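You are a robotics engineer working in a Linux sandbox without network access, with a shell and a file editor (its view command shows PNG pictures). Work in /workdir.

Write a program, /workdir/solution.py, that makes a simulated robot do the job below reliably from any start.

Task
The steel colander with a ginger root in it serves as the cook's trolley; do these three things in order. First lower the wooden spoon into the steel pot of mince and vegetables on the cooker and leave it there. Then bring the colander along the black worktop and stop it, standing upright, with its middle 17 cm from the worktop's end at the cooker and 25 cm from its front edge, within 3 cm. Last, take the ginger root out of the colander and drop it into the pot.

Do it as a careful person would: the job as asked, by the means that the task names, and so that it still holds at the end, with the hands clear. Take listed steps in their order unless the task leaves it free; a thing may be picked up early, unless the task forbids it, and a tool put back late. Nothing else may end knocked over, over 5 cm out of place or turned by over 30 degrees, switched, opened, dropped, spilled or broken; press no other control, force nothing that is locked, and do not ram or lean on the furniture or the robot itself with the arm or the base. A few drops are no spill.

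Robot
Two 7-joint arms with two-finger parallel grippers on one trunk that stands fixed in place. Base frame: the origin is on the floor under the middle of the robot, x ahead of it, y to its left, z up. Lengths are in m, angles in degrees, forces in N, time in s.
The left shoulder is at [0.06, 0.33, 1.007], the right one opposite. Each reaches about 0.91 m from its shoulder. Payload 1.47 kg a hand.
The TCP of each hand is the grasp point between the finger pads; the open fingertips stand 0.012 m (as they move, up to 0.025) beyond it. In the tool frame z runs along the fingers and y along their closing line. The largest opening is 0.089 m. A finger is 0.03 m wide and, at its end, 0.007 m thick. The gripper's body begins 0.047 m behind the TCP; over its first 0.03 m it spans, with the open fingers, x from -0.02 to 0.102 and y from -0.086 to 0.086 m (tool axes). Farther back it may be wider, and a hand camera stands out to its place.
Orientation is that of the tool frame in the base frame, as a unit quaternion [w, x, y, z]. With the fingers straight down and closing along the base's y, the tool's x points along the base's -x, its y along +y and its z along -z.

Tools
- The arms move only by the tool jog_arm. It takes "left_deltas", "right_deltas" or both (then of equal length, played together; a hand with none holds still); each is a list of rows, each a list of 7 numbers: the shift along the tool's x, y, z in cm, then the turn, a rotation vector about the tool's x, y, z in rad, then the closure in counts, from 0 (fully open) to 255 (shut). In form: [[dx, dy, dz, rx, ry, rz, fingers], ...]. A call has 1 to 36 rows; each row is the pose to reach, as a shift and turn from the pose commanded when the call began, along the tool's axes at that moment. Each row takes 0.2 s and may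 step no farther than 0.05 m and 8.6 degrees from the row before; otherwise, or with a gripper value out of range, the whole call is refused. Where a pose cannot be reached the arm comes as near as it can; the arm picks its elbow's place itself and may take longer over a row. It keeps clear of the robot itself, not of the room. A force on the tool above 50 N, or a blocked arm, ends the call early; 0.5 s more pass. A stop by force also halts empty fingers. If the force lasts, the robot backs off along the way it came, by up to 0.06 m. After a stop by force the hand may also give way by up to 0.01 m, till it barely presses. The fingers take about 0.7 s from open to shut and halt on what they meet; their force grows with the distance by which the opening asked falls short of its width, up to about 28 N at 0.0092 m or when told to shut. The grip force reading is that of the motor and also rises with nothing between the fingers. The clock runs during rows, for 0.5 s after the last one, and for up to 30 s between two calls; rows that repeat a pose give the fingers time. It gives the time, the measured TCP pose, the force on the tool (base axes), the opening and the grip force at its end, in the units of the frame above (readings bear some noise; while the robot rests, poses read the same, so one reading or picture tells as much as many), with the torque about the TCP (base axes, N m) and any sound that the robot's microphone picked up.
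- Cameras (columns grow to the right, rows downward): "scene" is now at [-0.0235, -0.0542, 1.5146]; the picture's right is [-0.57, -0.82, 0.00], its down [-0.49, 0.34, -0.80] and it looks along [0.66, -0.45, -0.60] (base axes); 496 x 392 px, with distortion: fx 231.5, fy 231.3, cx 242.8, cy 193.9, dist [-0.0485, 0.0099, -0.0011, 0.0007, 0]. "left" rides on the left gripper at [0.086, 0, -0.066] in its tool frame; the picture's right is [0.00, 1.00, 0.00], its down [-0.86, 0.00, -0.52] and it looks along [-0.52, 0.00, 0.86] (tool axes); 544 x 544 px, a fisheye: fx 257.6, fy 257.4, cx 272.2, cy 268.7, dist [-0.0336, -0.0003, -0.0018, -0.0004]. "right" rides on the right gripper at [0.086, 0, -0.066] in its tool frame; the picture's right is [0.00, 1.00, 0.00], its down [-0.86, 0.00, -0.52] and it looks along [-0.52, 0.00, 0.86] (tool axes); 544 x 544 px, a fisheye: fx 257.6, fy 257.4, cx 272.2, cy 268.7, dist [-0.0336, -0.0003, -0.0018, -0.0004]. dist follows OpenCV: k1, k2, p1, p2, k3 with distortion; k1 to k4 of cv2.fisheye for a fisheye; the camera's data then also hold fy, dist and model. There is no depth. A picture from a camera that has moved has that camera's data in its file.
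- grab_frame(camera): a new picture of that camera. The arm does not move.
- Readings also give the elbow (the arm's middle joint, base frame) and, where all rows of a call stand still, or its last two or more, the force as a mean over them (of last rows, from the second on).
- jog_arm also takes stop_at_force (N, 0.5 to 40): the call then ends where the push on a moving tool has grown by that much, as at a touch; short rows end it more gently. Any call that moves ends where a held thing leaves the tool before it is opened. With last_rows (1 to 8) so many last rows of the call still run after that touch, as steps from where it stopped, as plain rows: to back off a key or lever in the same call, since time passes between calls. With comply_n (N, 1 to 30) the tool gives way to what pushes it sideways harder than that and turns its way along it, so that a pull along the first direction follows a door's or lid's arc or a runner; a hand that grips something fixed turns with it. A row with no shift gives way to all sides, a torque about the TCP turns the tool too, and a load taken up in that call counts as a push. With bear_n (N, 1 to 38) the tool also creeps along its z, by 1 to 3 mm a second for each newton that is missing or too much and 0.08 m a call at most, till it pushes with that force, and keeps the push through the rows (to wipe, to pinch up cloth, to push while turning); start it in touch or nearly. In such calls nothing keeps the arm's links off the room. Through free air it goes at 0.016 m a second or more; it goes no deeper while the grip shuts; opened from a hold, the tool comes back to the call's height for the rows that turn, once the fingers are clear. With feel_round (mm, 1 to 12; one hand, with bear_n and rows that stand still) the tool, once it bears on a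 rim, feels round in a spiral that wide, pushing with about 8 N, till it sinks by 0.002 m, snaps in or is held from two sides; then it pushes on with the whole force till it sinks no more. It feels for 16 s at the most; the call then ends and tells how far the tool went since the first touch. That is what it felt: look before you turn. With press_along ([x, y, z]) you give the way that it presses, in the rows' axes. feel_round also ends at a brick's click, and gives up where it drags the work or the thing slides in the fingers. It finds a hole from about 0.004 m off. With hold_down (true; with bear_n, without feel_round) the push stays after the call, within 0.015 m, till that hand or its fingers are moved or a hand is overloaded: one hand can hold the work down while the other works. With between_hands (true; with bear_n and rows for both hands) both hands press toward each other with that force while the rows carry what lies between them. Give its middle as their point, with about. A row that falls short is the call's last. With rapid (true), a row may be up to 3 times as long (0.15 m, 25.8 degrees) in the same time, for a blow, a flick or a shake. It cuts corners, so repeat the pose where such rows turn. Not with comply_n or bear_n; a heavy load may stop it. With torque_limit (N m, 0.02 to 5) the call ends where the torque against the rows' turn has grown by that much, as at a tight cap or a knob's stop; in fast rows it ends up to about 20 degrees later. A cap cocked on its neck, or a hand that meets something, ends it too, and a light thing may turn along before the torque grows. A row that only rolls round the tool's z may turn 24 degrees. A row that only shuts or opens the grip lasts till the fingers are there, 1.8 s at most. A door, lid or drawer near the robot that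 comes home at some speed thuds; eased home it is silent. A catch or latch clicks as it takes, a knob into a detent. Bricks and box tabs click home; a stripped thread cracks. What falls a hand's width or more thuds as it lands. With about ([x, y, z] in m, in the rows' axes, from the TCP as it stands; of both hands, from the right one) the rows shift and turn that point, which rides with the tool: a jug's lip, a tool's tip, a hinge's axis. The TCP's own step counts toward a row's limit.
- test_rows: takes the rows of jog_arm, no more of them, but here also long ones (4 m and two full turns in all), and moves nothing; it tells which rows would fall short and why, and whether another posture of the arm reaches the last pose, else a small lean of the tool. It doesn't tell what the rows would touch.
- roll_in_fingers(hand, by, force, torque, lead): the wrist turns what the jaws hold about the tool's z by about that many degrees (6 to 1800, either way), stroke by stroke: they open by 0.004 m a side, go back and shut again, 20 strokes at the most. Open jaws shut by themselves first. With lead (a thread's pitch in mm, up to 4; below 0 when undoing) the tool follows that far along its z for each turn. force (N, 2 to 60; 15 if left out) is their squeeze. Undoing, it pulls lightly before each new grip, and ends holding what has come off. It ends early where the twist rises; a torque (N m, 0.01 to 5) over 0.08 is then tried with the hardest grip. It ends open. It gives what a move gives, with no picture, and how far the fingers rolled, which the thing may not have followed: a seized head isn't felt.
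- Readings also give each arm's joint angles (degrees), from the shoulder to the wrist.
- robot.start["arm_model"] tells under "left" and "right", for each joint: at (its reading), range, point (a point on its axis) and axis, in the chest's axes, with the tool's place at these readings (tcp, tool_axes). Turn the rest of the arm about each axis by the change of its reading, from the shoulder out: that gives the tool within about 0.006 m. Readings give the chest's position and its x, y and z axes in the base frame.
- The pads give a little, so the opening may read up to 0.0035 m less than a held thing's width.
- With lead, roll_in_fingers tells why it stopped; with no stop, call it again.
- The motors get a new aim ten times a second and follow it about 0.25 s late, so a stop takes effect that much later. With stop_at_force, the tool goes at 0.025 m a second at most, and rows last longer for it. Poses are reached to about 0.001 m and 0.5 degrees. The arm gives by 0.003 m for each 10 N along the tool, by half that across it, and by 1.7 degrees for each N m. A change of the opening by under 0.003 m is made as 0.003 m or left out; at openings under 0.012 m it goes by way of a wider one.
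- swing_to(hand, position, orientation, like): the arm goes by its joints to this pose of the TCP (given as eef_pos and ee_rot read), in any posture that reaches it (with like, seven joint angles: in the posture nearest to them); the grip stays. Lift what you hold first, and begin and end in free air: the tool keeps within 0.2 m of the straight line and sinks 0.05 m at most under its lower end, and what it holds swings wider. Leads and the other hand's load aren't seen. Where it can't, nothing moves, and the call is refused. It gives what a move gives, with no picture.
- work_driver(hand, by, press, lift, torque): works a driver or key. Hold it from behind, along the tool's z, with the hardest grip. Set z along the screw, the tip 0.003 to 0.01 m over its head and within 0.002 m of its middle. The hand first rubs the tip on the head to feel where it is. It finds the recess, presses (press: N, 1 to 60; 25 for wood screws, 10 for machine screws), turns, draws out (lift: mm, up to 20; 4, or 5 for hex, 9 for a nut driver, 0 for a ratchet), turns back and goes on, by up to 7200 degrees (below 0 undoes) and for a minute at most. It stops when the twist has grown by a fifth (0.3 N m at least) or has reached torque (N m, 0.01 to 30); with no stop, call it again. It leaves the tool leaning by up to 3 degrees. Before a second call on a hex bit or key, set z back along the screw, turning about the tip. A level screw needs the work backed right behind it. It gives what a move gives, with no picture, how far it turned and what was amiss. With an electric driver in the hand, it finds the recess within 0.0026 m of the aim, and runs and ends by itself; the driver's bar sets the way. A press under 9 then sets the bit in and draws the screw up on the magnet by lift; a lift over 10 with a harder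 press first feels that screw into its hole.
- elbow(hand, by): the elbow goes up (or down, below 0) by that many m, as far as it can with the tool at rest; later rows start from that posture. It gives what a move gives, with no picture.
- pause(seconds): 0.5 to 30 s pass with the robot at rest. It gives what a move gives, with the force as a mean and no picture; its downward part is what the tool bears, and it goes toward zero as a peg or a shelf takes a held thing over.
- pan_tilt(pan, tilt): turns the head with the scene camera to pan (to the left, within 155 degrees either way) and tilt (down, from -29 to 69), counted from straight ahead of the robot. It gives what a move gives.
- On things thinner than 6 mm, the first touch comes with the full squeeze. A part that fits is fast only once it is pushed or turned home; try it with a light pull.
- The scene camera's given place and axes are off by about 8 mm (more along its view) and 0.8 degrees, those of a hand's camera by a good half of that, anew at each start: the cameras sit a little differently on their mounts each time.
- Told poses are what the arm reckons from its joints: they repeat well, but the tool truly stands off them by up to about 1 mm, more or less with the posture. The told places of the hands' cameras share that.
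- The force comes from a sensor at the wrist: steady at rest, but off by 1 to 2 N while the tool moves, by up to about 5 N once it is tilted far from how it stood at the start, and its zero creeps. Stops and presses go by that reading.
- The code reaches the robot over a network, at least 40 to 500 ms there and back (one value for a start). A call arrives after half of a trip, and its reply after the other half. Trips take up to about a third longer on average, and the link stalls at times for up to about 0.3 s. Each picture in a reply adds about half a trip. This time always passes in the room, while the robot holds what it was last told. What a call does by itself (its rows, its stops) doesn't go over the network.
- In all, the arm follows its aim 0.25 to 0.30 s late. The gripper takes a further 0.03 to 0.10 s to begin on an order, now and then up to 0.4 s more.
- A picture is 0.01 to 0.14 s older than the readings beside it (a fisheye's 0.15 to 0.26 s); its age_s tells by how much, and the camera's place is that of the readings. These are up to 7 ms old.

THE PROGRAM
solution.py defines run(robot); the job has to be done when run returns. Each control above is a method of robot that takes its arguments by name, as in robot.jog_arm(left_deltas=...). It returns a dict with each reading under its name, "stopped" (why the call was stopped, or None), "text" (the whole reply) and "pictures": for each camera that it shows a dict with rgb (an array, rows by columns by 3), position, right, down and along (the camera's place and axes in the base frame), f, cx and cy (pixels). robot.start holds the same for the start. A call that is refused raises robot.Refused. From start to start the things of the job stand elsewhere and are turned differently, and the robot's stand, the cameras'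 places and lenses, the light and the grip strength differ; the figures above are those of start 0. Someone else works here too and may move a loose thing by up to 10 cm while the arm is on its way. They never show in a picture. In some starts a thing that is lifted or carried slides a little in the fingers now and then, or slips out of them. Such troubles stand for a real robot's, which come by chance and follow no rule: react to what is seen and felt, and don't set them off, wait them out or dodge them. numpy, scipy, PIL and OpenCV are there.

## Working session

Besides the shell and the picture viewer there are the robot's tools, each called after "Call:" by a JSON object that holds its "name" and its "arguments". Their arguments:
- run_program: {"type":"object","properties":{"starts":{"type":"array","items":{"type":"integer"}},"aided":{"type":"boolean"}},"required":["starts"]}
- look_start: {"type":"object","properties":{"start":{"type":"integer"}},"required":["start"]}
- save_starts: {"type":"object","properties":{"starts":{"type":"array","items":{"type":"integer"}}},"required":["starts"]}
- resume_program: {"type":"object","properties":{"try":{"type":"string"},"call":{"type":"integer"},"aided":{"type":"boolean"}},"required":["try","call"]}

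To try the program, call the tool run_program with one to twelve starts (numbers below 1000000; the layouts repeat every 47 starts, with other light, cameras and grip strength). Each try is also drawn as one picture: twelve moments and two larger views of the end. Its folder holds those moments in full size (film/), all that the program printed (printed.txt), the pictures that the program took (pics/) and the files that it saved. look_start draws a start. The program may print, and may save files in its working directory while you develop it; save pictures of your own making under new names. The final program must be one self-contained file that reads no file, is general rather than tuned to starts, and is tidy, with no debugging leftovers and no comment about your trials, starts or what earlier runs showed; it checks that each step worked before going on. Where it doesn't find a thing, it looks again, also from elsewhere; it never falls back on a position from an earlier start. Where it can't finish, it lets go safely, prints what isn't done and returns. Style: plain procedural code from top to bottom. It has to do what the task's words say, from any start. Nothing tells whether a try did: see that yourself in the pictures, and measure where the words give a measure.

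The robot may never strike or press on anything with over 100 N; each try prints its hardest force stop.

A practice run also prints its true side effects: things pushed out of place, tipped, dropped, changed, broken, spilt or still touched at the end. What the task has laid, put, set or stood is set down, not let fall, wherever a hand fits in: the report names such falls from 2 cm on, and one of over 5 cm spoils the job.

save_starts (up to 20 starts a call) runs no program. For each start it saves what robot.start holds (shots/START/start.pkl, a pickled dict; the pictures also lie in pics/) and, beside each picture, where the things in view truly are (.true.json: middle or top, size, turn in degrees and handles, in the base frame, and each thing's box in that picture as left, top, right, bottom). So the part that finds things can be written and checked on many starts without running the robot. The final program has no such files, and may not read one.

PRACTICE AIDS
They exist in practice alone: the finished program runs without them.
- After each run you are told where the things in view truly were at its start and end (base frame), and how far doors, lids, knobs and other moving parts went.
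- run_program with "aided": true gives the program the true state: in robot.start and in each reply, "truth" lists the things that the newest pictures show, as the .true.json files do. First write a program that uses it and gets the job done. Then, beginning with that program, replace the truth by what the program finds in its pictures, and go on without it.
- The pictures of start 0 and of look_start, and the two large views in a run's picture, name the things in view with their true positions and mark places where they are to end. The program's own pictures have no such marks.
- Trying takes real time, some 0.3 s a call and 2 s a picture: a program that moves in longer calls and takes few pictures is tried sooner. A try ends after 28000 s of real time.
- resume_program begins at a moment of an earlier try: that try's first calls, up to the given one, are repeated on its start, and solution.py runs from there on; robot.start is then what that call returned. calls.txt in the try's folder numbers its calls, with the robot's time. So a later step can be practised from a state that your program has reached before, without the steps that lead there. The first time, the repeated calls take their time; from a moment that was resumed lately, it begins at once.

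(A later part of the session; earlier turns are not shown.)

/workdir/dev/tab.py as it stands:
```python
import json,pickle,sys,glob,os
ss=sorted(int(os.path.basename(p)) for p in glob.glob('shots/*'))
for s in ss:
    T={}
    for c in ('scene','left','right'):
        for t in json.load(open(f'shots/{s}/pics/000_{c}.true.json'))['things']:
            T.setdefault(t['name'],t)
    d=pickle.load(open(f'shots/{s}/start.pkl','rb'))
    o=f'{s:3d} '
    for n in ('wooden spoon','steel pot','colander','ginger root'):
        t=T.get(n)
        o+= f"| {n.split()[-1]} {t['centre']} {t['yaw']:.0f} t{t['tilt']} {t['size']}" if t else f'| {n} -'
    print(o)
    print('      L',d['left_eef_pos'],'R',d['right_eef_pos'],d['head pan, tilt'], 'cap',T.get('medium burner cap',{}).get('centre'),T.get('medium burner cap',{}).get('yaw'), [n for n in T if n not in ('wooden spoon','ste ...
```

```bash
cd /workdir; python dev/tab.py | tail -54 | sed 's/\[0.318, 0.044, 0.012\]//; s/\[0.341, 0.278, 0.107\]//; s/\[0.3, 0.236, 0.125\]//; s/\[0.093, 0.066, 0.028\]//'; python - <<'E'
import json
for s in (2,11):
    seen={}
    for c in ('scene','left','right'):
        for t in json.load(open(f'shots/{s}/pics/000_{c}.true.json'))['things']:
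            seen.setdefault(t['name'],t)
            if 'ginger' in t['name']: print(s,c,t)
    for t in seen.values():
        if 'knob' not in t['name']: print(t)
E
```

```text
 20 | spoon [0.383, -0.346, 0.926] 168 t0 | pot [0.754, -0.113, 0.991] -150 t0 | colander [0.38, -0.63, 0.982] -90 t0 | root [0.47, -0.63, 0.934] -90 t0 
      L [0.3204, -0.0092, 1.2347] R [0.2589, -0.2936, 1.3055] [-18.3, 45.0] cap [0.492, -0.119, 0.919] -90.0 ['black worktop']
 21 | spoon [0.361, -0.407, 0.926] -178 t0 | pot [0.704, -0.113, 0.991] -150 t0 | colander [0.33, -0.63, 0.982] -90 t0 | root [0.42, -0.63, 0.934] -90 t0 
      L [0.3153, -0.0574, 1.2346] R [0.2546, -0.3871, 1.2607] [-19.9, 51.3] cap [0.442, -0.119, 0.919] -90.0 ['jar lid']
 22 | spoon [0.589, -0.351, 0.926] -11 t0 | pot [0.754, -0.113, 0.991] -150 t0 | colander [0.38, -0.63, 0.982] -90 t0 | root [0.47, -0.63, 0.934] -90 t0 
      L [0.3155, -0.0523, 1.2345] R [0.3132, -0.3848, 1.2685] [-30.1, 48.9] cap [0.492, -0.119, 0.919] -90.0 []
 23 | spoon [0.302, -0.446, 0.926] -164 t0 | pot [0.704, -0.163, 0.991] -150 t0 | colander [0.33, -0.68, 0.982] -90 t0 | root [0.42, -0.68, 0.934] -90 t0 
      L [0.3206, -0.0012, 1.2349] R [0.2206, -0.3243, 1.3095] [-21.7, 52.0] cap [0.442, -0.169, 0.919] -90.0 []
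 24 | spoon [0.317, -0.362, 0.926] 16 t0 | pot [0.704, -0.113, 0.991] -150 t0 | colander [0.33, -0.63, 0.982] -90 t0 | root [0.42, -0.63, 0.934] -90 t0 
      L [0.3203, -0.0135, 1.2354] R [0.2707, -0.2824, 1.2928] [-20.9, 50.1] cap [0.442, -0.119, 0.919] -90.0 ['black worktop']
 25 | spoon [0.396, -0.342, 0.926] -179 t0 | pot [0.704, -0.113, 0.991] -150 t0 | colander [0.33, -0.63, 0.982] -90 t0 | root [0.42, -0.63, 0.934] -90 t0 
      L [0.3165, -0.0478, 1.2709] R [0.2662, -0.3783, 1.3009] [-28.7, 51.0] cap [0.442, -0.119, 0.919] -90.0 []
 26 | spoon [0.494, -0.374, 0.926] 19 t0 | pot [0.704, -0.113, 0.991] -150 t0 | colander [0.33, -0.63, 0.982] -90 t0 | root [0.42, -0.63, 0.934] -90 t0 
      L [0.3181, -0.0296, 1.2345] R [0.2832, -0.3662, 1.2599] [-23.5, 40.3] cap [0.442, -0.119, 0.919] -90.0 ['jar lid']
 27 | spoon [0.659, -0.312, 0.926] -167 t0 | pot [0.754, -0.063, 0.991] -150 t0 | colander [0.38, -0.58, 0.982] -90 t0 | root [0.47, -0.58, 0.934] -90 t0 
      L [0.3151, -0.058, 1.2349] R [0.2167, -0.2355, 1.3194] [-27.5, 44.1] cap [0.492, -0.069, 0.919] -90.0 ['black worktop']
 28 | spoon [0.336, -0.32, 0.926] -168 t0 | pot [0.704, -0.063, 0.991] -150 t0 | colander [0.33, -0.58, 0.982] -90 t0 | root [0.42, -0.58, 0.934] -90 t0 
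      L [0.3139, -0.0622, 1.2576] R [0.2679, -0.3774, 1.2806] [-25.9, 44.0] cap [0.442, -0.069, 0.919] -90.0 ['jar lid']
 29 | spoon [0.325, -0.299, 0.926] -17 t9 | pot [0.704, -0.063, 0.991] -150 t0 | colander [0.33, -0.58, 0.982] -90 t0 | root [0.42, -0.58, 0.934] -90 t0 
      L [0.319, -0.0285, 1.2348] R [0.2012, -0.249, 1.3371] [-31.0, 47.6] cap [0.442, -0.069, 0.919] -90.0 ['black worktop']
 30 | spoon [0.633, -0.3, 0.926] -175 t0 | pot [0.754, -0.063, 0.991] -150 t0 | colander [0.38, -0.58, 0.982] -90 t0 | root [0.47, -0.58, 0.934] -90 t0 
      L [0.3197, -0.0177, 1.2608] R [0.1777, -0.2665, 1.3416] [-25.7, 38.1] cap [0.492, -0.069, 0.919] -90.0 ['black worktop']
 31 | spoon [0.37, -0.325, 0.926] -2 t0 | pot [0.704, -0.063, 0.991] -150 t0 | colander [0.33, -0.58, 0.982] -90 t0 | root [0.42, -0.58, 0.934] -90 t0 
      L [0.317, -0.0438, 1.235] R [0.212, -0.2394, 1.3244] [-31.1, 47.5] cap [0.442, -0.069, 0.919] -90.0 ['black worktop']
 32 | spoon [0.45, -0.412, 0.926] 17 t0 | pot [0.704, -0.163, 0.991] -150 t0 | colander [0.33, -0.68, 0.982] -90 t0 | root [0.42, -0.68, 0.934] -90 t0 
      L [0.3179, -0.038, 1.235] R [0.2065, -0.2449, 1.339] [-28.4, 47.0] cap [0.442, -0.169, 0.919] -90.0 []
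 33 | spoon [0.564, -0.456, 0.926] 84 t0 | pot [0.754, -0.113, 0.991] -150 t0 | colander [0.38, -0.63, 0.982] -90 t0 | root [0.47, -0.63, 0.934] -90 t0 
      L [0.3874, -0.0581, 1.2348] R [0.2862, -0.3641, 1.3038] [-28.5, 38.1] cap [0.492, -0.119, 0.919] -90.0 []
 34 | spoon [0.635, -0.406, 0.926] -166 t0 | pot [0.754, -0.113, 0.991] -150 t0 | colander [0.38, -0.63, 0.982] -90 t0 | root [0.47, -0.63, 0.934] -90 t0 
      L [0.319, -0.0252, 1.2348] R [0.2773, -0.3701, 1.2945] [-18.9, 45.2] cap [0.492, -0.119, 0.919] -90.0 []
 35 | spoon [0.588, -0.288, 0.926] 10 t0 | pot [0.754, -0.063, 0.991] -150 t0 | colander [0.38, -0.58, 0.982] -90 t0 | root [0.47, -0.58, 0.934] -90 t0 
      L [0.3206, -0.0008, 1.2567] R [0.2216, -0.2312, 1.3267] [-23.2, 41.2] cap [0.492, -0.069, 0.919] -90.0 ['black worktop']
 36 | spoon [0.452, -0.318, 0.926] 29 t0 | pot [0.704, -0.063, 0.991] -150 t0 | colander [0.33, -0.58, 0.982] -90 t0 | root [0.42, -0.58, 0.934] -90 t0 
      L [0.3188, -0.0324, 1.2345] R [0.2592, -0.2932, 1.2581] [-26.6, 48.3] cap [0.442, -0.069, 0.919] -90.0 ['black worktop']
 37 | spoon [0.42, 0.168, 0.926] -3 t0 | pot [0.754, 0.437, 0.991] -150 t0 | colander [0.38, -0.08, 0.982] -90 t0 | root [0.47, -0.08, 0.934] -90 t0 
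      L [0.2533, 0.1964, 1.287] R [0.4591, -0.0586, 1.235] [-3.0, 44.9] cap None None ['black worktop', 'jar lid', 'lid', 'garlic paste jar', 'sunflower oil bottle', 'teaspoon', 'top drawer']
 38 | spoon [0.428, -0.329, 0.926] 170 t0 | pot [0.754, -0.063, 0.991] -150 t0 | colander [0.38, -0.58, 0.982] -90 t0 | root [0.47, -0.58, 0.934] -90 t0 
      L [0.3149, -0.0569, 1.2346] R [0.2614, -0.2917, 1.297] [-23.0, 40.1] cap [0.492, -0.069, 0.919] -90.0 ['black worktop']
 39 | spoon [0.487, -0.366, 0.926] 22 t0 | pot [0.754, -0.113, 0.991] -150 t0 | colander [0.38, -0.63, 0.982] -90 t0 | root [0.47, -0.63, 0.934] -90 t0 
      L [0.3143, -0.0629, 1.2348] R [0.3309, -0.4542, 1.2778] [-18.2, 38.9] cap [0.492, -0.119, 0.919] -90.0 ['jar lid', 'garlic paste jar', 'lid']
 40 | spoon [0.467, -0.405, 0.926] -18 t0 | pot [0.704, -0.163, 0.991] -150 t0 | colander [0.33, -0.68, 0.982] -90 t0 | root [0.42, -0.68, 0.934] -90 t0 
      L [0.316, -0.0524, 1.2347] R [0.2002, -0.2497, 1.3428] [-25.1, 49.8] cap [0.442, -0.169, 0.919] -90.0 []
 41 | spoon [0.444, -0.381, 0.926] -25 t0 | pot [0.704, -0.113, 0.991] -150 t0 | colander [0.33, -0.63, 0.982] -90 t0 | root [0.42, -0.63, 0.934] -90 t0 
      L [0.3204, -0.0101, 1.2348] R [0.2146, -0.2378, 1.3341] [-27.2, 37.3] cap [0.442, -0.119, 0.919] -90.0 []
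 42 | spoon [0.394, -0.408, 0.926] 5 t0 | pot [0.754, -0.113, 0.991] -150 t0 | colander [0.38, -0.63, 0.982] -90 t0 | root [0.47, -0.63, 0.934] -90 t0 
      L [0.316, -0.0531, 1.2345] R [0.3725, -0.4148, 1.2348] [-19.2, 42.5] cap [0.492, -0.119, 0.919] -90.0 ['jar lid', 'garlic paste jar']
 43 | spoon [0.389, -0.384, 0.926] 8 t0 | pot [0.704, -0.113, 0.991] -150 t0 | colander [0.33, -0.63, 0.982] -90 t0 | root [0.42, -0.63, 0.934] -90 t0 
      L [0.3145, -0.0629, 1.2347] R [0.2777, -0.3708, 1.2937] [-22.7, 44.9] cap [0.442, -0.119, 0.919] -90.0 []
 44 | spoon [0.357, -0.309, 0.926] 159 t0 | pot [0.704, -0.063, 0.991] -150 t0 | colander [0.33, -0.58, 0.982] -90 t0 | root [0.42, -0.58, 0.934] -90 t0 
      L [0.3203, -0.0034, 1.2347] R [0.353, -0.5013, 1.2352] [-28.4, 51.9] cap [0.442, -0.069, 0.919] -90.0 ['jar lid', 'lid', 'garlic paste jar', 'sunflower oil bottle', 'teaspoon']
 45 | spoon [0.32, -0.34, 0.926] 4 t0 | pot [0.704, -0.063, 0.991] -150 t0 | colander [0.33, -0.58, 0.982] -90 t0 | root [0.42, -0.58, 0.934] -90 t0 
      L [0.32, -0.0113, 1.2648] R [0.2181, -0.2345, 1.3183] [-29.1, 47.7] cap [0.442, -0.069, 0.919] -90.0 []
 46 | spoon [0.449, -0.439, 0.926] 10 t0 | pot [0.704, -0.163, 0.991] -150 t0 | colander [0.33, -0.68, 0.982] -90 t0 | root [0.42, -0.68, 0.934] -90 t0 
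      L [0.32, -0.0075, 1.2561] R [0.1893, -0.2578, 1.3338] [-26.1, 42.1] cap [0.442, -0.169, 0.919] -90.0 []
2 scene {'name': 'ginger root', 'centre': [0.57, -0.08, 0.934], 'size': [0.093, 0.066, 0.028], 'yaw': -90.0, 'tilt': 0, 'foot_top_z': [0.92, 0.948]}
2 left {'name': 'ginger root', 'centre': [0.57, -0.08, 0.934], 'size': [0.093, 0.066, 0.028], 'yaw': -90.0, 'tilt': 0, 'foot_top_z': [0.92, 0.948]}
2 right {'name': 'ginger root', 'centre': [0.57, -0.08, 0.934], 'size': [0.093, 0.066, 0.028], 'yaw': -90.0, 'tilt': 0, 'foot_top_z': [0.92, 0.948], 'box': [234, 266, 280, 290]}
{'name': 'wooden spoon', 'centre': [0.475, 0.191, 0.926], 'size': [0.318, 0.044, 0.012], 'yaw': 174.0, 'tilt': 0, 'foot_top_z': [0.92, 0.932], 'box': [156, 182, 196, 262]}
{'name': 'steel pot', 'centre': [0.854, 0.437, 0.991], 'size': [0.341, 0.278, 0.107], 'yaw': -150.0, 'tilt': 0, 'foot_top_z': [0.938, 1.045], 'handles': [[0.712, 0.356, 1.021], [0.995, 0.518, 1.021]], 'box': [97, 105, 170, 160]}
{'name': 'colander', 'centre': [0.48, -0.08, 0.982], 'size': [0.3, 0.236, 0.125], 'yaw': -90.0, 'tilt': 0, 'foot_top_z': [0.92, 1.045], 'handles': [[0.48, -0.227, 1.041], [0.48, 0.067, 1.041]], 'box': [218, 163, 329, 236]}
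{'name': 'black worktop', 'top': [0.69, -0.56, 0.92], 'size': [1.56, 0.67], 'yaw': -90.0, 'box': [146, 126, 493, 345]}
{'name': 'ginger root', 'centre': [0.57, -0.08, 0.934], 'size': [0.093, 0.066, 0.028], 'yaw': -90.0, 'tilt': 0, 'foot_top_z': [0.92, 0.948]}
{'name': 'lid', 'centre': [0.655, -0.28, 1.187], 'size': [0.037, 0.037, 0.018], 'yaw': -120.0, 'tilt': 0, 'foot_top_z': [1.178, 1.196], 'box': [336, 108, 350, 119]}
{'name': 'jar lid', 'centre': [0.655, -0.125, 1.02], 'size': [0.059, 0.058, 0.012], 'yaw': -130.0, 'tilt': 0, 'foot_top_z': [1.014, 1.026], 'box': [272, 153, 291, 165]}
{'name': 'garlic paste jar', 'centre': [0.655, -0.125, 0.971], 'size': [0.064, 0.064, 0.103], 'yaw': -130.0, 'tilt': 0, 'foot_top_z': [0.92, 1.023]}
{'name': 'sunflower oil bottle', 'centre': [0.655, -0.28, 1.056], 'size': [0.08, 0.08, 0.273], 'yaw': -120.0, 'tilt': 0, 'foot_top_z': [0.92, 1.193], 'box': [310, 115, 349, 191]}
11 scene {'name': 'ginger root', 'centre': [0.42, -0.68, 0.934], 'size': [0.093, 0.066, 0.028], 'yaw': -90.0, 'tilt': 0, 'foot_top_z': [0.92, 0.948]}
11 left {'name': 'ginger root', 'centre': [0.42, -0.68, 0.934], 'size': [0.093, 0.066, 0.028], 'yaw': -90.0, 'tilt': 0, 'foot_top_z': [0.92, 0.948], 'box': [19, 241, 33, 261]}
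11 right {'name': 'ginger root', 'centre': [0.42, -0.68, 0.934], 'size': [0.093, 0.066, 0.028], 'yaw': -90.0, 'tilt': 0, 'foot_top_z': [0.92, 0.948]}
{'name': 'wooden spoon', 'centre': [0.386, -0.399, 0.926], 'size': [0.318, 0.044, 0.012], 'yaw': -170.0, 'tilt': 0, 'foot_top_z': [0.92, 0.932], 'box': [224, 215, 286, 267]}
{'name': 'steel pot', 'centre': [0.704, -0.163, 0.991], 'size': [0.341, 0.278, 0.107], 'yaw': -150.0, 'tilt': 0, 'foot_top_z': [0.938, 1.045], 'handles': [[0.562, -0.244, 1.021], [0.845, -0.082, 1.021]], 'box': [108, 168, 194, 232]}
{'name': 'colander', 'centre': [0.33, -0.68, 0.982], 'size': [0.3, 0.236, 0.125], 'yaw': -90.0, 'tilt': 0, 'foot_top_z': [0.92, 1.045], 'handles': [[0.33, -0.827, 1.041], [0.33, -0.533, 1.041]], 'box': [296, 174, 323, 211]}
{'name': 'black worktop', 'top': [0.54, -1.16, 0.92], 'size': [1.56, 0.67], 'yaw': -90.0, 'box': [186, 130, 435, 352]}
{'name': 'ginger root', 'centre': [0.42, -0.68, 0.934], 'size': [0.093, 0.066, 0.028], 'yaw': -90.0, 'tilt': 0, 'foot_top_z': [0.92, 0.948]}
{'name': 'lid', 'centre': [0.505, -0.88, 1.187], 'size': [0.037, 0.037, 0.018], 'yaw': -120.0, 'tilt': 0, 'foot_top_z': [1.178, 1.196], 'box': [331, 122, 341, 129]}
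{'name': 'jar lid', 'centre': [0.505, -0.725, 1.02], 'size': [0.059, 0.058, 0.012], 'yaw': -130.0, 'tilt': 0, 'foot_top_z': [1.014, 1.026], 'box': [295, 168, 310, 177]}
{'name': 'small burner cap', 'centre': [0.442, 0.117, 0.919], 'size': [0.056, 0.056, 0.007], 'yaw': -90.0, 'tilt': 0, 'foot_top_z': [0.915, 0.922], 'box': [72, 298, 96, 320]}
{'name': 'medium burner cap', 'centre': [0.442, -0.169, 0.919], 'size': [0.08, 0.08, 0.007], 'yaw': -90.0, 'tilt': 0, 'foot_top_z': [0.915, 0.922], 'box': [172, 250, 199, 272]}
{'name': 'sunflower oil bottle', 'centre': [0.505, -0.88, 1.056], 'size': [0.08, 0.08, 0.273], 'yaw': -120.0, 'tilt': 0, 'foot_top_z': [0.92, 1.193], 'box': [315, 127, 342, 174]}
{'name': 'garlic paste jar', 'centre': [0.505, -0.725, 0.971], 'size': [0.064, 0.064, 0.103], 'yaw': -130.0, 'tilt': 0, 'foot_top_z': [0.92, 1.023], 'box': [291, 173, 307, 195]}
{'name': 'pan support', 'centre': [0.565, 0.115, 0.918], 'size': [0.276, 0.486, 0.04], 'yaw': -90.0, 'tilt': 0, 'foot_top_z': [0.898, 0.938], 'box': [17, 213, 151, 377]}
```

```bash
cd /workdir; cat > dev/lib.py <<'E'
import json,pickle,numpy as np,cv2
def load(path):
    p=json.load(open(path+'.json'))
    for k in ('position','right','down','along','dist'): p[k]=np.array(p[k],float)
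    p['rgb']=cv2.imread(path+'.png')[:,:,::-1].copy()
    return p
def start(s): return pickle.load(open(f'/workdir/shots/{s}/start.pkl','rb'))
def truth(s):
    T={}
    for c in ('scene','left','right'):
        for t in json.load(open(f'/workdir/shots/{s}/pics/000_{c}.true.json'))['things']:
            T.setdefault(t['name'],t)
    return T
def project(p,P):
    P=np.asarray(P,float)
    d=P-p['position']
    x,y,z=d@p['right'],d@p['down'],d@p['along']
    k=p['dist']
    if p['model']=='fisheye':
        r=np.hypot(x,y)+1e-12; t=np.arctan2(r,z); t2=t*t
        td=t*(1+t2*(k[0]+t2*(k[1]+t2*(k[2]+t2*k[3]))))
        u,v=x/r*td,y/r*td
    else:
        z=np.maximum(z,1e-3); a,b=x/z,y/z; r2=np.minimum(a*a+b*b,4)
        s=1+r2*(k[0]+r2*(k[1]+r2*k[4]))
        u=a*s+2*k[2]*a*b+k[3]*(r2+2*a*a); v=b*s+k[2]*(r2+2*b*b)+2*k[3]*a*b
    return np.stack([p['cx']+p['f']*u,p['cy']+p['fy']*v],-1)
def ortho(p,z,x0,x1,y0,y1,res=0.002):
    xs=np.arange(x1,x0,-res); ys=np.arange(y1,y0,-res)
    X,Y=np.meshgrid(xs,ys,indexing='ij')
    uv=project(p,np.stack([X,Y,np.full_like(X,z)],-1)).astype(np.float32)
    return cv2.remap(p['rgb'],uv[...,0],uv[...,1],cv2.INTER_CUBIC)
def save(n,im): cv2.imwrite('/workdir/dev/'+n+'.png',np.ascontiguousarray(im[:,:,::-1]))
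def grid(ims,n):
    ims=list(ims)
    while len(ims)%n: ims.append(np.zeros_like(ims[0]))
    return np.vstack([np.hstack(ims[i:i+n]) for i in range(0,len(ims),n)])
E
cd dev; python - <<'E'
from lib import *
ims=[]
for s,c in ((0,'left'),(11,'left'),(2,'right'),(37,'right'),(44,'right'),(11,'right'),(37,'left'),(2,'left')):
    p=start(s)['pictures'][c]; T=truth(s)
    g=np.array(T['ginger root']['centre']); cc=np.array(T['colander']['centre'])
    uv=project(p,(g+cc)/2); w=90
    a=cv2.getRectSubPix(p['rgb'],(2*w,2*w),(float(uv[0]),float(uv[1])))
    a=cv2.resize(a,None,fx=2.5,fy=2.5,interpolation=cv2.INTER_CUBIC)
    a=(255*(a/255.)**0.7).astype(np.uint8)
    q=(project(p,g)-uv+w)*2.5
    cv2.circle(a,(int(q[0]),int(q[1])),4,(255,0,255),1)
    cv2.putText(a,f'{s} {c}',(5,20),0,0.6,(255,255,0),1)
    ims.append(a)
save('v',grid(ims,4))
E
```

```text
(no output)
```

View /workdir/dev/v.png

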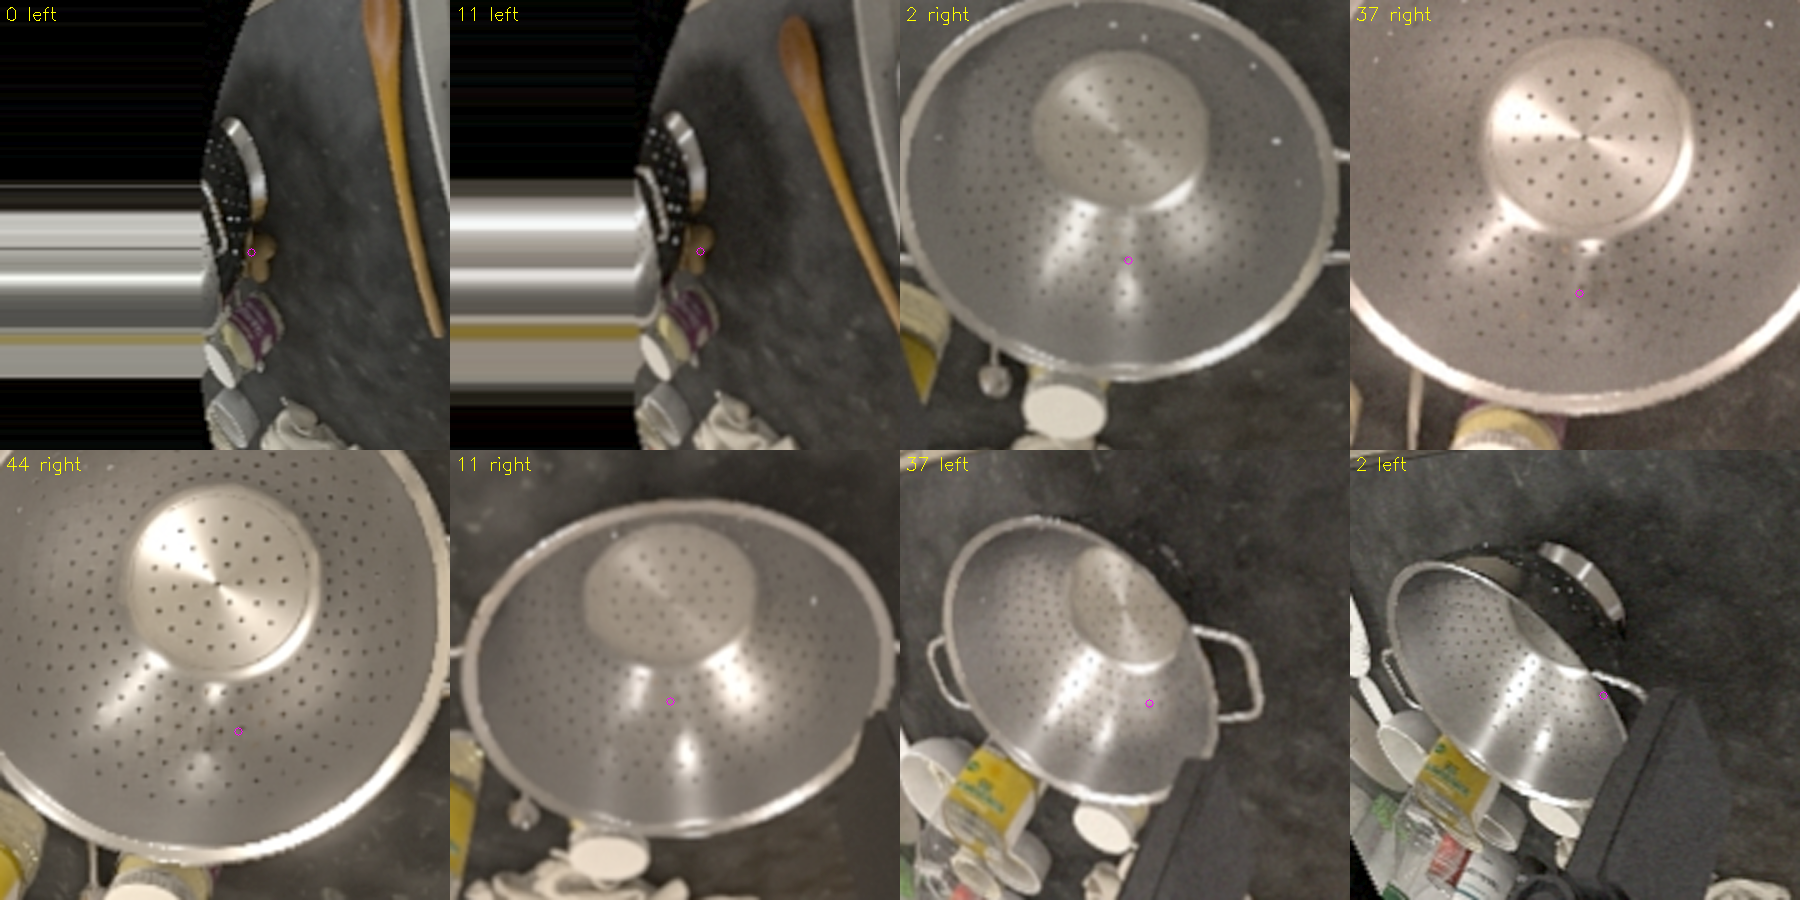

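```bash
cd /workdir; cat > solution.py <<'E'
import numpy as np, time
from scipy.spatial.transform import Rotation as Rot

def pose(r, h):
    w, x, y, z = r[h + '_ee_rot']
    return np.array(r[h + '_eef_pos']), Rot.from_quat([x, y, z, w]).as_matrix()

def tool(yaw, tilt=0, roll=0):
    return Rot.from_euler('ZYX', [yaw, -tilt, roll], degrees=True).as_matrix() @ np.diag([-1., 1, -1])

def go(robot, r, h, p, R, g=0, **kw):
    p0, R0 = pose(r, h)
    d = R0.T @ (np.array(p) - p0); w = Rot.from_matrix(R0.T @ R).as_rotvec()
    n = int(max(2, np.ceil(np.linalg.norm(d) / 0.03), np.ceil(np.degrees(np.linalg.norm(w)) / 7)))
    rows = [[*(100 * d * k / n), *(w * k / n), g] for k in range(1, n + 1)]
    rows = [[float(v) for v in q] for q in rows]
    t = robot.test_rows(**{h + '_deltas': rows})
    print('TEST', {k: v for k, v in t.items() if k != 'pictures'})
    r = robot.jog_arm(**{h + '_deltas': rows}, **kw)
    print(r['text']); print(list(r.keys()), list(r['pictures'].keys()))
    return r

def run(robot):
    r = robot.start
    print([m for m in dir(robot) if not m.startswith('_')])
    r = go(robot, r, 'left', [0.32, 0.25, 1.3], tool(0))
    r = go(robot, r, 'right', [0.40, -0.45, 1.28], tool(0))
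    r = go(robot, r, 'right', [0.42, -0.45, 1.25], tool(0, -25))
    q = robot.pan_tilt(pan=-45, tilt=45); print(q['text'], list(q['pictures'].keys()))
    q = robot.grab_frame(camera='scene'); print(q['text'], list(q.keys()))
    r = go(robot, r, 'right', [0.44, -0.42, 1.12], tool(-90, 20))
    r = go(robot, r, 'right', [0.44, -0.42, 1.02], tool(-90, 25), 255)
    r = go(robot, r, 'right', [0.44, -0.42, 1.25], tool(-45, 0), 128)
    r = go(robot, r, 'right', [0.62, -0.2, 1.22], tool(0, 10))
    q = robot.pan_tilt(pan=-15, tilt=20)
    q = robot.grab_frame(camera='scene')
    q = robot.grab_frame(camera='left')
    q = robot.pan_tilt(pan=-60, tilt=20)
    q = robot.grab_frame(camera='scene')
    q = robot.pan_tilt(pan=50, tilt=30)
    q = robot.grab_frame(camera='scene')
E
```

```text
(no output)
```

Call:
{"name": "run_program", "arguments": {"starts": [0]}}

```text
start 0: the program ran to its end; ended at 27 s after 23 calls; force stops 0; side effects: none; picture: runs/005_start0/film.png
truly, at the start (base frame, m): wooden spoon middle [0.355, -0.393, 0.926], turned 174.0 degrees; steel pot middle [0.704, -0.163, 0.991], turned -150.0 degrees; colander middle [0.33, -0.68, 0.982], turned -90.0 degrees; ginger root middle [0.42, -0.68, 0.934], turned -90.0 degrees; small burner cap middle [0.442, 0.117, 0.919], turned -90.0 degrees; medium burner cap middle [0.442, -0.169, 0.919], turned -90.0 degrees; oven temperature knob middle [0.273, 0.018, 0.828], turned to 0.0 degrees (shut 0.0, open 270.0); pan support middle [0.564, 0.116, 0.918], turned -90.0 degrees; pan support middle [0.565, -0.172, 0.918], turned -90.0 degrees; back left burner knob middle [0.273, 0.14, 0.828], turned to 0.0 degrees (shut 0.0, open 170.0); back right burner knob middle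 [0.273, -0.195, 0.828], turned to 0.0 degrees (shut 0.0, open 170.0)
truly, at the end (base frame, m): wooden spoon middle [0.355, -0.393, 0.926], turned 174.0 degrees; steel pot middle [0.704, -0.163, 0.991], turned -150.0 degrees; colander middle [0.33, -0.68, 0.982], turned -90.0 degrees; ginger root middle [0.42, -0.68, 0.934], turned -90.0 degrees; pan support middle [0.565, -0.172, 0.918], turned -90.0 degrees; medium burner cap middle [0.442, -0.169, 0.919], turned -90.0 degrees; small burner cap middle [0.442, 0.117, 0.919], turned -90.0 degrees; wooden chopping board middle [0.859, -0.525, 1.093], turned -90.0 degrees; pan support middle [0.564, 0.116, 0.918], turned -90.0 degrees; medium burner cap middle [0.683, 0.122, 0.919], turned -90.0 degrees
truly, parts that move: oven temperature knob turns from 0 (shut) to 270 (open) degrees: 0 at the start, 0 to 0 on the way, 0 at the end; back left burner knob turns from 0 (shut) to 170 (open) degrees: 0 at the start, 0 to 0 on the way, 0 at the end; back right burner knob turns from 0 (shut) to 170 (open) degrees: 0 at the start, 0 to 0 on the way, 0 at the end; front right burner knob turns from 0 (shut) to 170 (open) degrees: 0 at the start, 0 to 0 on the way, 0 at the end; top drawer slides from 0 (shut) to 475 (open) mm: 0 at the start, 0 to 0 on the way, 0 at the end; second drawer slides from 0 (shut) to 475 (open) mm: 0 at the start, 0 to 0 on the way, 0 at the end
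in reach': ''}
t: 17.0
left_eef_pos: [0.3199, 0.25, 1.2998]
left_ee_rot: [0.0, 0.0, 1.0, 0.0]
left_ft_force: [0.1, 0.2, 0.0]
left_moment: [-0.04, 0.0, 0.0]
left_width: 0.0888
left_grasp_force: 0.0
left_joint angles: [38.4, -21.4, -12.3, 78.5, -5.3, 122.3, -155.9]
left_elbow: [0.0212, 0.3761, 1.2992]
right_eef_pos: [0.4396, -0.4184, 1.2504]
right_ee_rot: [0.005, 0.382, 0.924, -0.003]
right_ft_force: [0.0, -0.2, 0.0]
right_moment: [0.02, 0.01, 0.0]
right_width: 0.0441
right_grasp_force: 0.1
right_joint angles: [86.7, -31.7, -59.4, 73.8, -32.0, 119.3, -120.7]
right_elbow: [0.0979, -0.464, 1.2699]
right joints allow a turn about the tool's z of: [320.0, -80.0]
chest position: [-0.0, 0.0001, 1.007]
chest axes: [[1.0, 0.0, 0.0], [0.0, 1.0, 0.0], [0.0, 0.0, 1.0]]
head pan, tilt: [-45.1, 44.9]
['stopped', 'text', 't', 'left_eef_pos', 'left_ee_rot', 'left_ft_force', 'left_moment', 'left_width', 'left_grasp_force', 'left_joint angles', 'left_elbow', 'right_eef_pos', 'right_ee_rot', 'right_ft_force', 'right_moment', 'right_width', 'right_grasp_force', 'right_joint angles', 'right_elbow', "right joints allow a turn about the tool's z of", 'chest position', 'chest axes', 'head pan, tilt', 'pictures'] []
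TEST {'stopped': None, 'text': 'every row is in reach', 'every row is in reach': ''}
t: 20.1
left_eef_pos: [0.32, 0.2503, 1.2997]
left_ee_rot: [0.0, -0.001, 1.0, 0.0]
left_ft_force: [0.0, 0.3, 0.1]
left_moment: [-0.05, -0.01, 0.0]
left_width: 0.0888
left_grasp_force: 0.0
left_joint angles: [38.4, -21.4, -12.4, 78.5, -5.3, 122.3, -156.0]
left_elbow: [0.0212, 0.3761, 1.2992]
right_eef_pos: [0.6207, -0.2, 1.2188]
right_ee_rot: [0.084, 0.0, 0.996, 0.003]
right_ft_force: [0.3, -0.5, -0.6]
right_moment: [0.11, 0.01, 0.01]
right_width: 0.0888
right_grasp_force: 0.0
right_joint angles: [164.5, -38.9, -101.4, 40.1, -51.2, 112.6, -150.5]
right_elbow: [0.2591, -0.3322, 1.228]
right joints allow a turn about the tool's z of: [330.0, -20.0]
chest position: [-0.0, 0.0001, 1.007]
chest axes: [[1.0, 0.0002, 0.0], [-0.0002, 1.0, 0.0], [0.0, 0.0, 1.0]]
head pan, tilt: [-45.1, 44.9]
['stopped', 'text', 't', 'left_eef_pos', 'left_ee_rot', 'left_ft_force', 'left_moment', 'left_width', 'left_grasp_force', 'left_joint angles', 'left_elbow', 'right_eef_pos', 'right_ee_rot', 'right_ft_force', 'right_moment', 'right_width', 'right_grasp_force', 'right_joint angles', 'right_elbow', "right joints allow a turn about the tool's z of", 'chest position', 'chest axes', 'head pan, tilt', 'pictures'] []
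```

```bash
cd /workdir; ls runs/005_start0 runs/005_start0/pics runs/005_start0/film; cat runs/005_start0/calls.txt | cut -c1-200; grep -E "TEST|right_eef_pos|right_ee_rot|right_width|right_joint|^\[" runs/005_start0/printed.txt | cut -c1-250 | head -60
```

```text
runs/005_start0:
calls.txt
film
film.png
pics
printed.txt
solution.py

runs/005_start0/film:
00_0s.png
01_5s.png
02_5s.png
03_9s.png
04_14s.png
05_20s.png
06_20s.png
07_22s.png
08_24s.png
09_27s.png
10_27s.png
11_27s.png

runs/005_start0/pics:
000_left.json
000_left.png
000_right.json
000_right.png
000_scene.json
000_scene.png
009_scene.json
009_scene.png
021_scene.json
021_scene.png
022_left.json
022_left.png
024_scene.json
024_scene.png
026_scene.json
026_scene.png
1 0.1 s test_rows
2 2.9 s jog_arm
3 3.1 s test_rows
4 5.4 s jog_arm
5 5.7 s test_rows
6 7.2 s jog_arm
7 8.6 s pan_tilt
8 8.8 s grab_frame
9 9.1 s test_rows
10 12.6 s jog_arm
11 12.9 s test_rows
12 14.4 s jog_arm
13 14.6 s test_rows
14 17.0 s jog_arm
15 17.2 s test_rows
16 20.1 s jog_arm
17 21.7 s pan_tilt
18 21.9 s grab_frame
19 22.2 s grab_frame
20 24.0 s pan_tilt
21 24.2 s grab_frame
22 26.8 s pan_tilt
23 27.0 s grab_frame
['Refused', 'start']
TEST {'stopped': None, 'text': 'every row is in reach', 'every row is in reach': ''}
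right_eef_pos: [0.2579, -0.2957, 1.2938]
right_ee_rot: [-0.002, 0.002, 1.0, 0.0]
right_width: 0.0888
right_joint angles: [73.0, -40.0, -21.6, 86.1, -17.9, 130.5, -135.5]
['stopped', 'text', 't', 'left_eef_pos', 'left_ee_rot', 'left_ft_force', 'left_moment', 'left_width', 'left_grasp_force', 'left_joint angles', 'left_elbow', 'right_eef_pos', 'right_ee_rot', 'right_ft_force', 'right_moment', 'right_width', 'right_gras
TEST {'stopped': None, 'text': 'every row is in reach', 'every row is in reach': ''}
right_eef_pos: [0.3997, -0.4491, 1.2803]
right_ee_rot: [-0.001, 0.001, 1.0, 0.0]
right_width: 0.0888
right_joint angles: [85.7, -34.6, -54.0, 67.9, -35.8, 128.3, -166.9]
['stopped', 'text', 't', 'left_eef_pos', 'left_ee_rot', 'left_ft_force', 'left_moment', 'left_width', 'left_grasp_force', 'left_joint angles', 'left_elbow', 'right_eef_pos', 'right_ee_rot', 'right_ft_force', 'right_moment', 'right_width', 'right_gras
TEST {'stopped': None, 'text': 'every row is in reach', 'every row is in reach': ''}
right_eef_pos: [0.4193, -0.4504, 1.2511]
right_ee_rot: [-0.207, 0.001, 0.978, 0.001]
right_width: 0.0888
right_joint angles: [138.5, -36.2, -93.1, 31.0, -50.0, 156.3, -174.5]
['stopped', 'text', 't', 'left_eef_pos', 'left_ee_rot', 'left_ft_force', 'left_moment', 'left_width', 'left_grasp_force', 'left_joint angles', 'left_elbow', 'right_eef_pos', 'right_ee_rot', 'right_ft_force', 'right_moment', 'right_width', 'right_gras
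right_eef_pos: [0.4193, -0.4506, 1.2509]
right_ee_rot: [-0.207, 0.001, 0.978, -0.001]
right_width: 0.0888
right_joint angles: [138.3, -36.2, -93.0, 31.3, -50.0, 156.2, -174.6]
TEST {'stopped': None, 'text': 'every row is in reach', 'every row is in reach': ''}
right_eef_pos: [0.4403, -0.4206, 1.1193]
right_ee_rot: [0.123, 0.696, 0.697, -0.125]
right_width: 0.0888
right_joint angles: [65.8, -32.0, -47.4, 110.3, -41.8, 99.9, -69.9]
['stopped', 'text', 't', 'left_eef_pos', 'left_ee_rot', 'left_ft_force', 'left_moment', 'left_width', 'left_grasp_force', 'left_joint angles', 'left_elbow', 'right_eef_pos', 'right_ee_rot', 'right_ft_force', 'right_moment', 'right_width', 'right_gras
TEST {'stopped': None, 'text': 'every row is in reach', 'every row is in reach': ''}
right_eef_pos: [0.439, -0.4197, 1.0199]
right_ee_rot: [0.15, 0.689, 0.692, -0.151]
right_width: 0.0
right_joint angles: [64.7, -32.7, -51.1, 126.8, -47.8, 87.7, -62.3]
['stopped', 'text', 't', 'left_eef_pos', 'left_ee_rot', 'left_ft_force', 'left_moment', 'left_width', 'left_grasp_force', 'left_joint angles', 'left_elbow', 'right_eef_pos', 'right_ee_rot', 'right_ft_force', 'right_moment', 'right_width', 'right_gras
TEST {'stopped': None, 'text': 'every row is in reach', 'every row is in reach': ''}
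right_eef_pos: [0.4396, -0.4184, 1.2504]
right_ee_rot: [0.005, 0.382, 0.924, -0.003]
right_width: 0.0441
right_joint angles: [86.7, -31.7, -59.4, 73.8, -32.0, 119.3, -120.7]
['stopped', 'text', 't', 'left_eef_pos', 'left_ee_rot', 'left_ft_force', 'left_moment', 'left_width', 'left_grasp_force', 'left_joint angles', 'left_elbow', 'right_eef_pos', 'right_ee_rot', 'right_ft_force', 'right_moment', 'right_width', 'right_gras
TEST {'stopped': None, 'text': 'every row is in reach', 'every row is in reach': ''}
right_eef_pos: [0.6207, -0.2, 1.2188]
right_ee_rot: [0.084, 0.0, 0.996, 0.003]
right_width: 0.0888
right_joint angles: [164.5, -38.9, -101.4, 40.1, -51.2, 112.6, -150.5]
['stopped', 'text', 't', 'left_eef_pos', 'left_ee_rot', 'left_ft_force', 'left_moment', 'left_width', 'left_grasp_force', 'left_joint angles', 'left_elbow', 'right_eef_pos', 'right_ee_rot', 'right_ft_force', 'right_moment', 'right_width', 'right_gras
```

View /workdir/runs/005_start0/film.png

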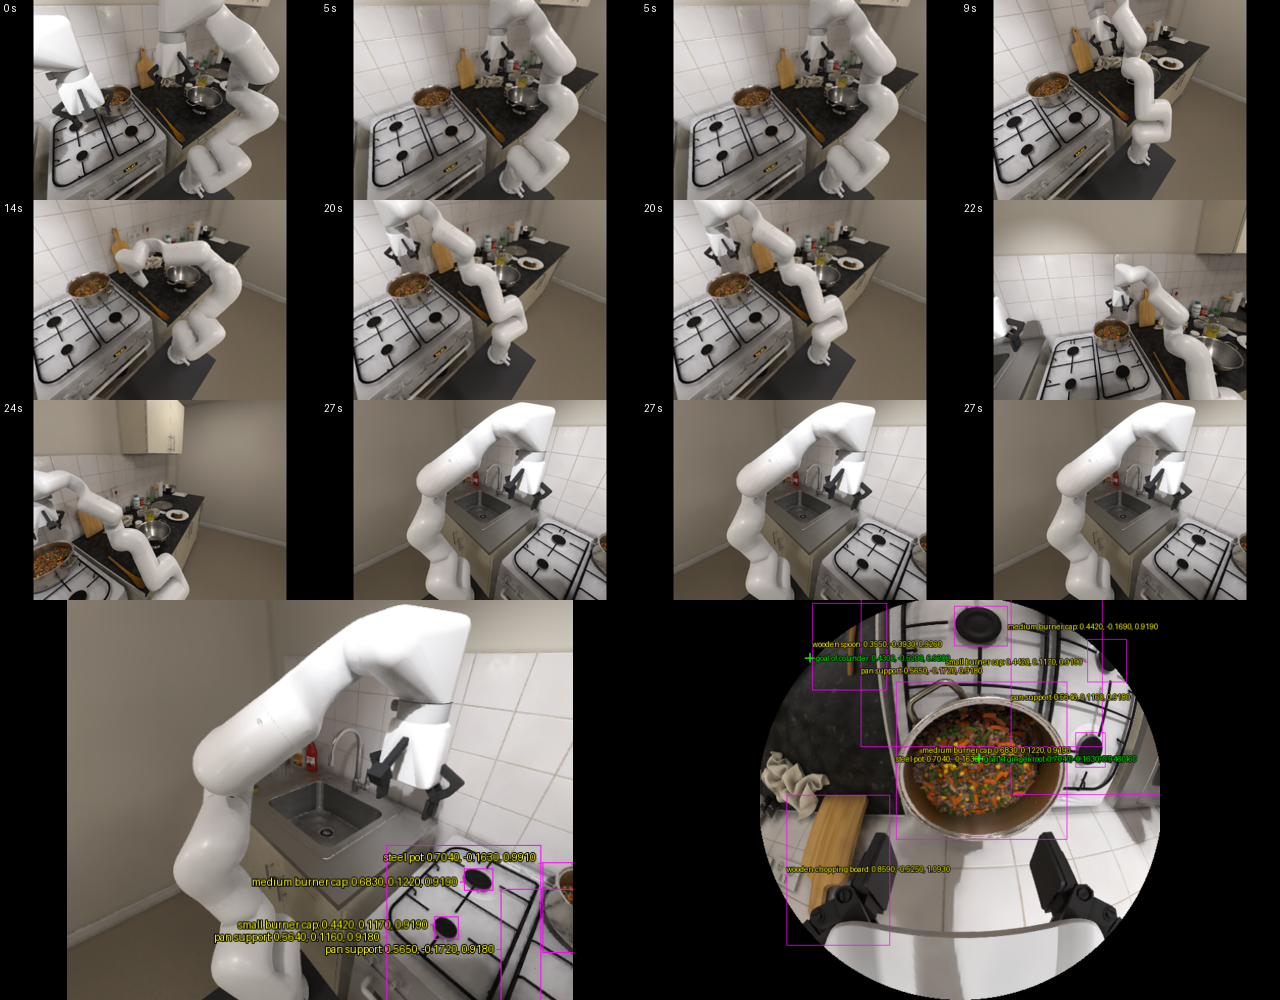

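```bash
cd /workdir; cat > dev/head.py <<'E'
import numpy as np, time
from scipy.spatial.transform import Rotation as Rot
S = {}

def pose(h):
    r = S['r']
    w, x, y, z = r[h + '_ee_rot']
    return np.array(r[h + '_eef_pos']), Rot.from_quat([x, y, z, w]).as_matrix()

def tool(yaw, lean=0, roll=0):
    return Rot.from_euler('ZYX', [yaw, -lean, roll], degrees=True).as_matrix() @ np.diag([1., -1, -1])

def show(h, tag=''):
    r = S['r']
    print(tag, 't', r['t'], h, r[h + '_eef_pos'], 'J', r[h + '_joint angles'], 'el', r[h + '_elbow'], 'F', r[h + '_ft_force'], 'M', r[h + '_moment'], 'w', r[h + '_width'], 'g', r[h + '_grasp_force'], 'stopped', r['stopped'])

def go(h, p, R=None, g=None, step=0.03, **kw):
    p0, R0 = pose(h)
    R = R0 if R is None else R
    g = S.get(h, 0) if g is None else g
    S[h] = g
    d = R0.T @ (np.array(p) - p0); w = Rot.from_matrix(R0.T @ R).as_rotvec()
    n = int(min(36, max(2, np.ceil(np.linalg.norm(d) / step), np.ceil(np.degrees(np.linalg.norm(w)) / 7))))
    rows = [[float(v) for v in (*(100 * d * k / n), *(w * k / n), g)] for k in range(1, n + 1)]
    S['r'] = S['robot'].jog_arm(**{h + '_deltas': rows}, **kw)
    show(h, 'go %s' % np.round(p, 3))

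def grip(h, g):
    S[h] = g
    S['r'] = S['robot'].jog_arm(**{h + '_deltas': [[0, 0, 0, 0, 0, 0, g]] * 3})
    show(h, 'grip')

def swing(h, p, R, like=None):
    x, y, z, w = Rot.from_matrix(R).as_quat()
    kw = {'like': like} if like is not None else {}
    try:
        S['r'] = S['robot'].swing_to(hand=h, position=[float(v) for v in p], orientation=[float(w), float(x), float(y), float(z)], **kw)
        show(h, 'swing')
    except S['robot'].Refused as e:
        print('refused', e)

def snap(c):
    q = S['robot'].grab_frame(camera=c)
    for t in q.get('truth', []):
        if any(n in t['name'] for n in ('spoon', 'steel pot', 'colander', 'ginger')):
            S[t['name']] = t
            print('   ', t['name'], t['centre'], t['yaw'], t['tilt'], t['foot_top_z'])
    return q['pictures'][c]
E
cat dev/head.py - > solution.py <<'E'

def run(robot):
    S['robot'] = robot; S['r'] = robot.start
    print(robot.start['truth'][:1])
    swing('left', [0.36, 0.30, 1.30], tool(0, 31), [0, 0, 0, 80, 0, 50, 0])
    snap('left')
    swing('right', [0.36, -0.36, 1.30], tool(0, 31), [0, 0, 0, 80, 0, 50, 0])
    snap('right'); snap('scene')
    go('right', [0.33, -0.60, 1.25], tool(0, 31)); snap('right')
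    go('right', [0.30, -0.68, 1.16], tool(0, 31)); snap('right')
    go('right', [0.40, -0.40, 1.20], tool(0, 31)); snap('right')
    go('right', [0.38, -0.40, 1.05], tool(0, 20)); snap('right')
    go('right', [0.38, -0.40, 1.15], tool(0, 20))
    go('right', [0.62, -0.2, 1.2], tool(15, 31)); snap('right')
    go('right', [0.72, -0.16, 1.15], tool(15, 31)); snap('right')
    go('right', [0.50, -0.30, 1.2], tool(60, 10))
    go('right', [0.42, -0.42, 1.15], tool(90, -10)); snap('right')
    go('right', [0.42, -0.42, 1.00], tool(90, -25)); snap('right')
    go('right', [0.42, -0.42, 1.2], tool(90, 0))
    go('right', [0.42, -0.12, 1.2], tool(0, 0))
    go('left', [0.40, 0.20, 1.26], tool(30, 0))
    go('left', [0.42, 0.14, 1.24], tool(90, -45)); snap('left')
    grip('right', 140); snap('left')
    grip('right', 0)
    go('right', [0.42, -0.12, 1.2], tool(90, 0)); snap('left')
    grip('right', 140); snap('left')
    grip('right', 255); snap('left'); snap('right')
E
```

```text
(no output)
```

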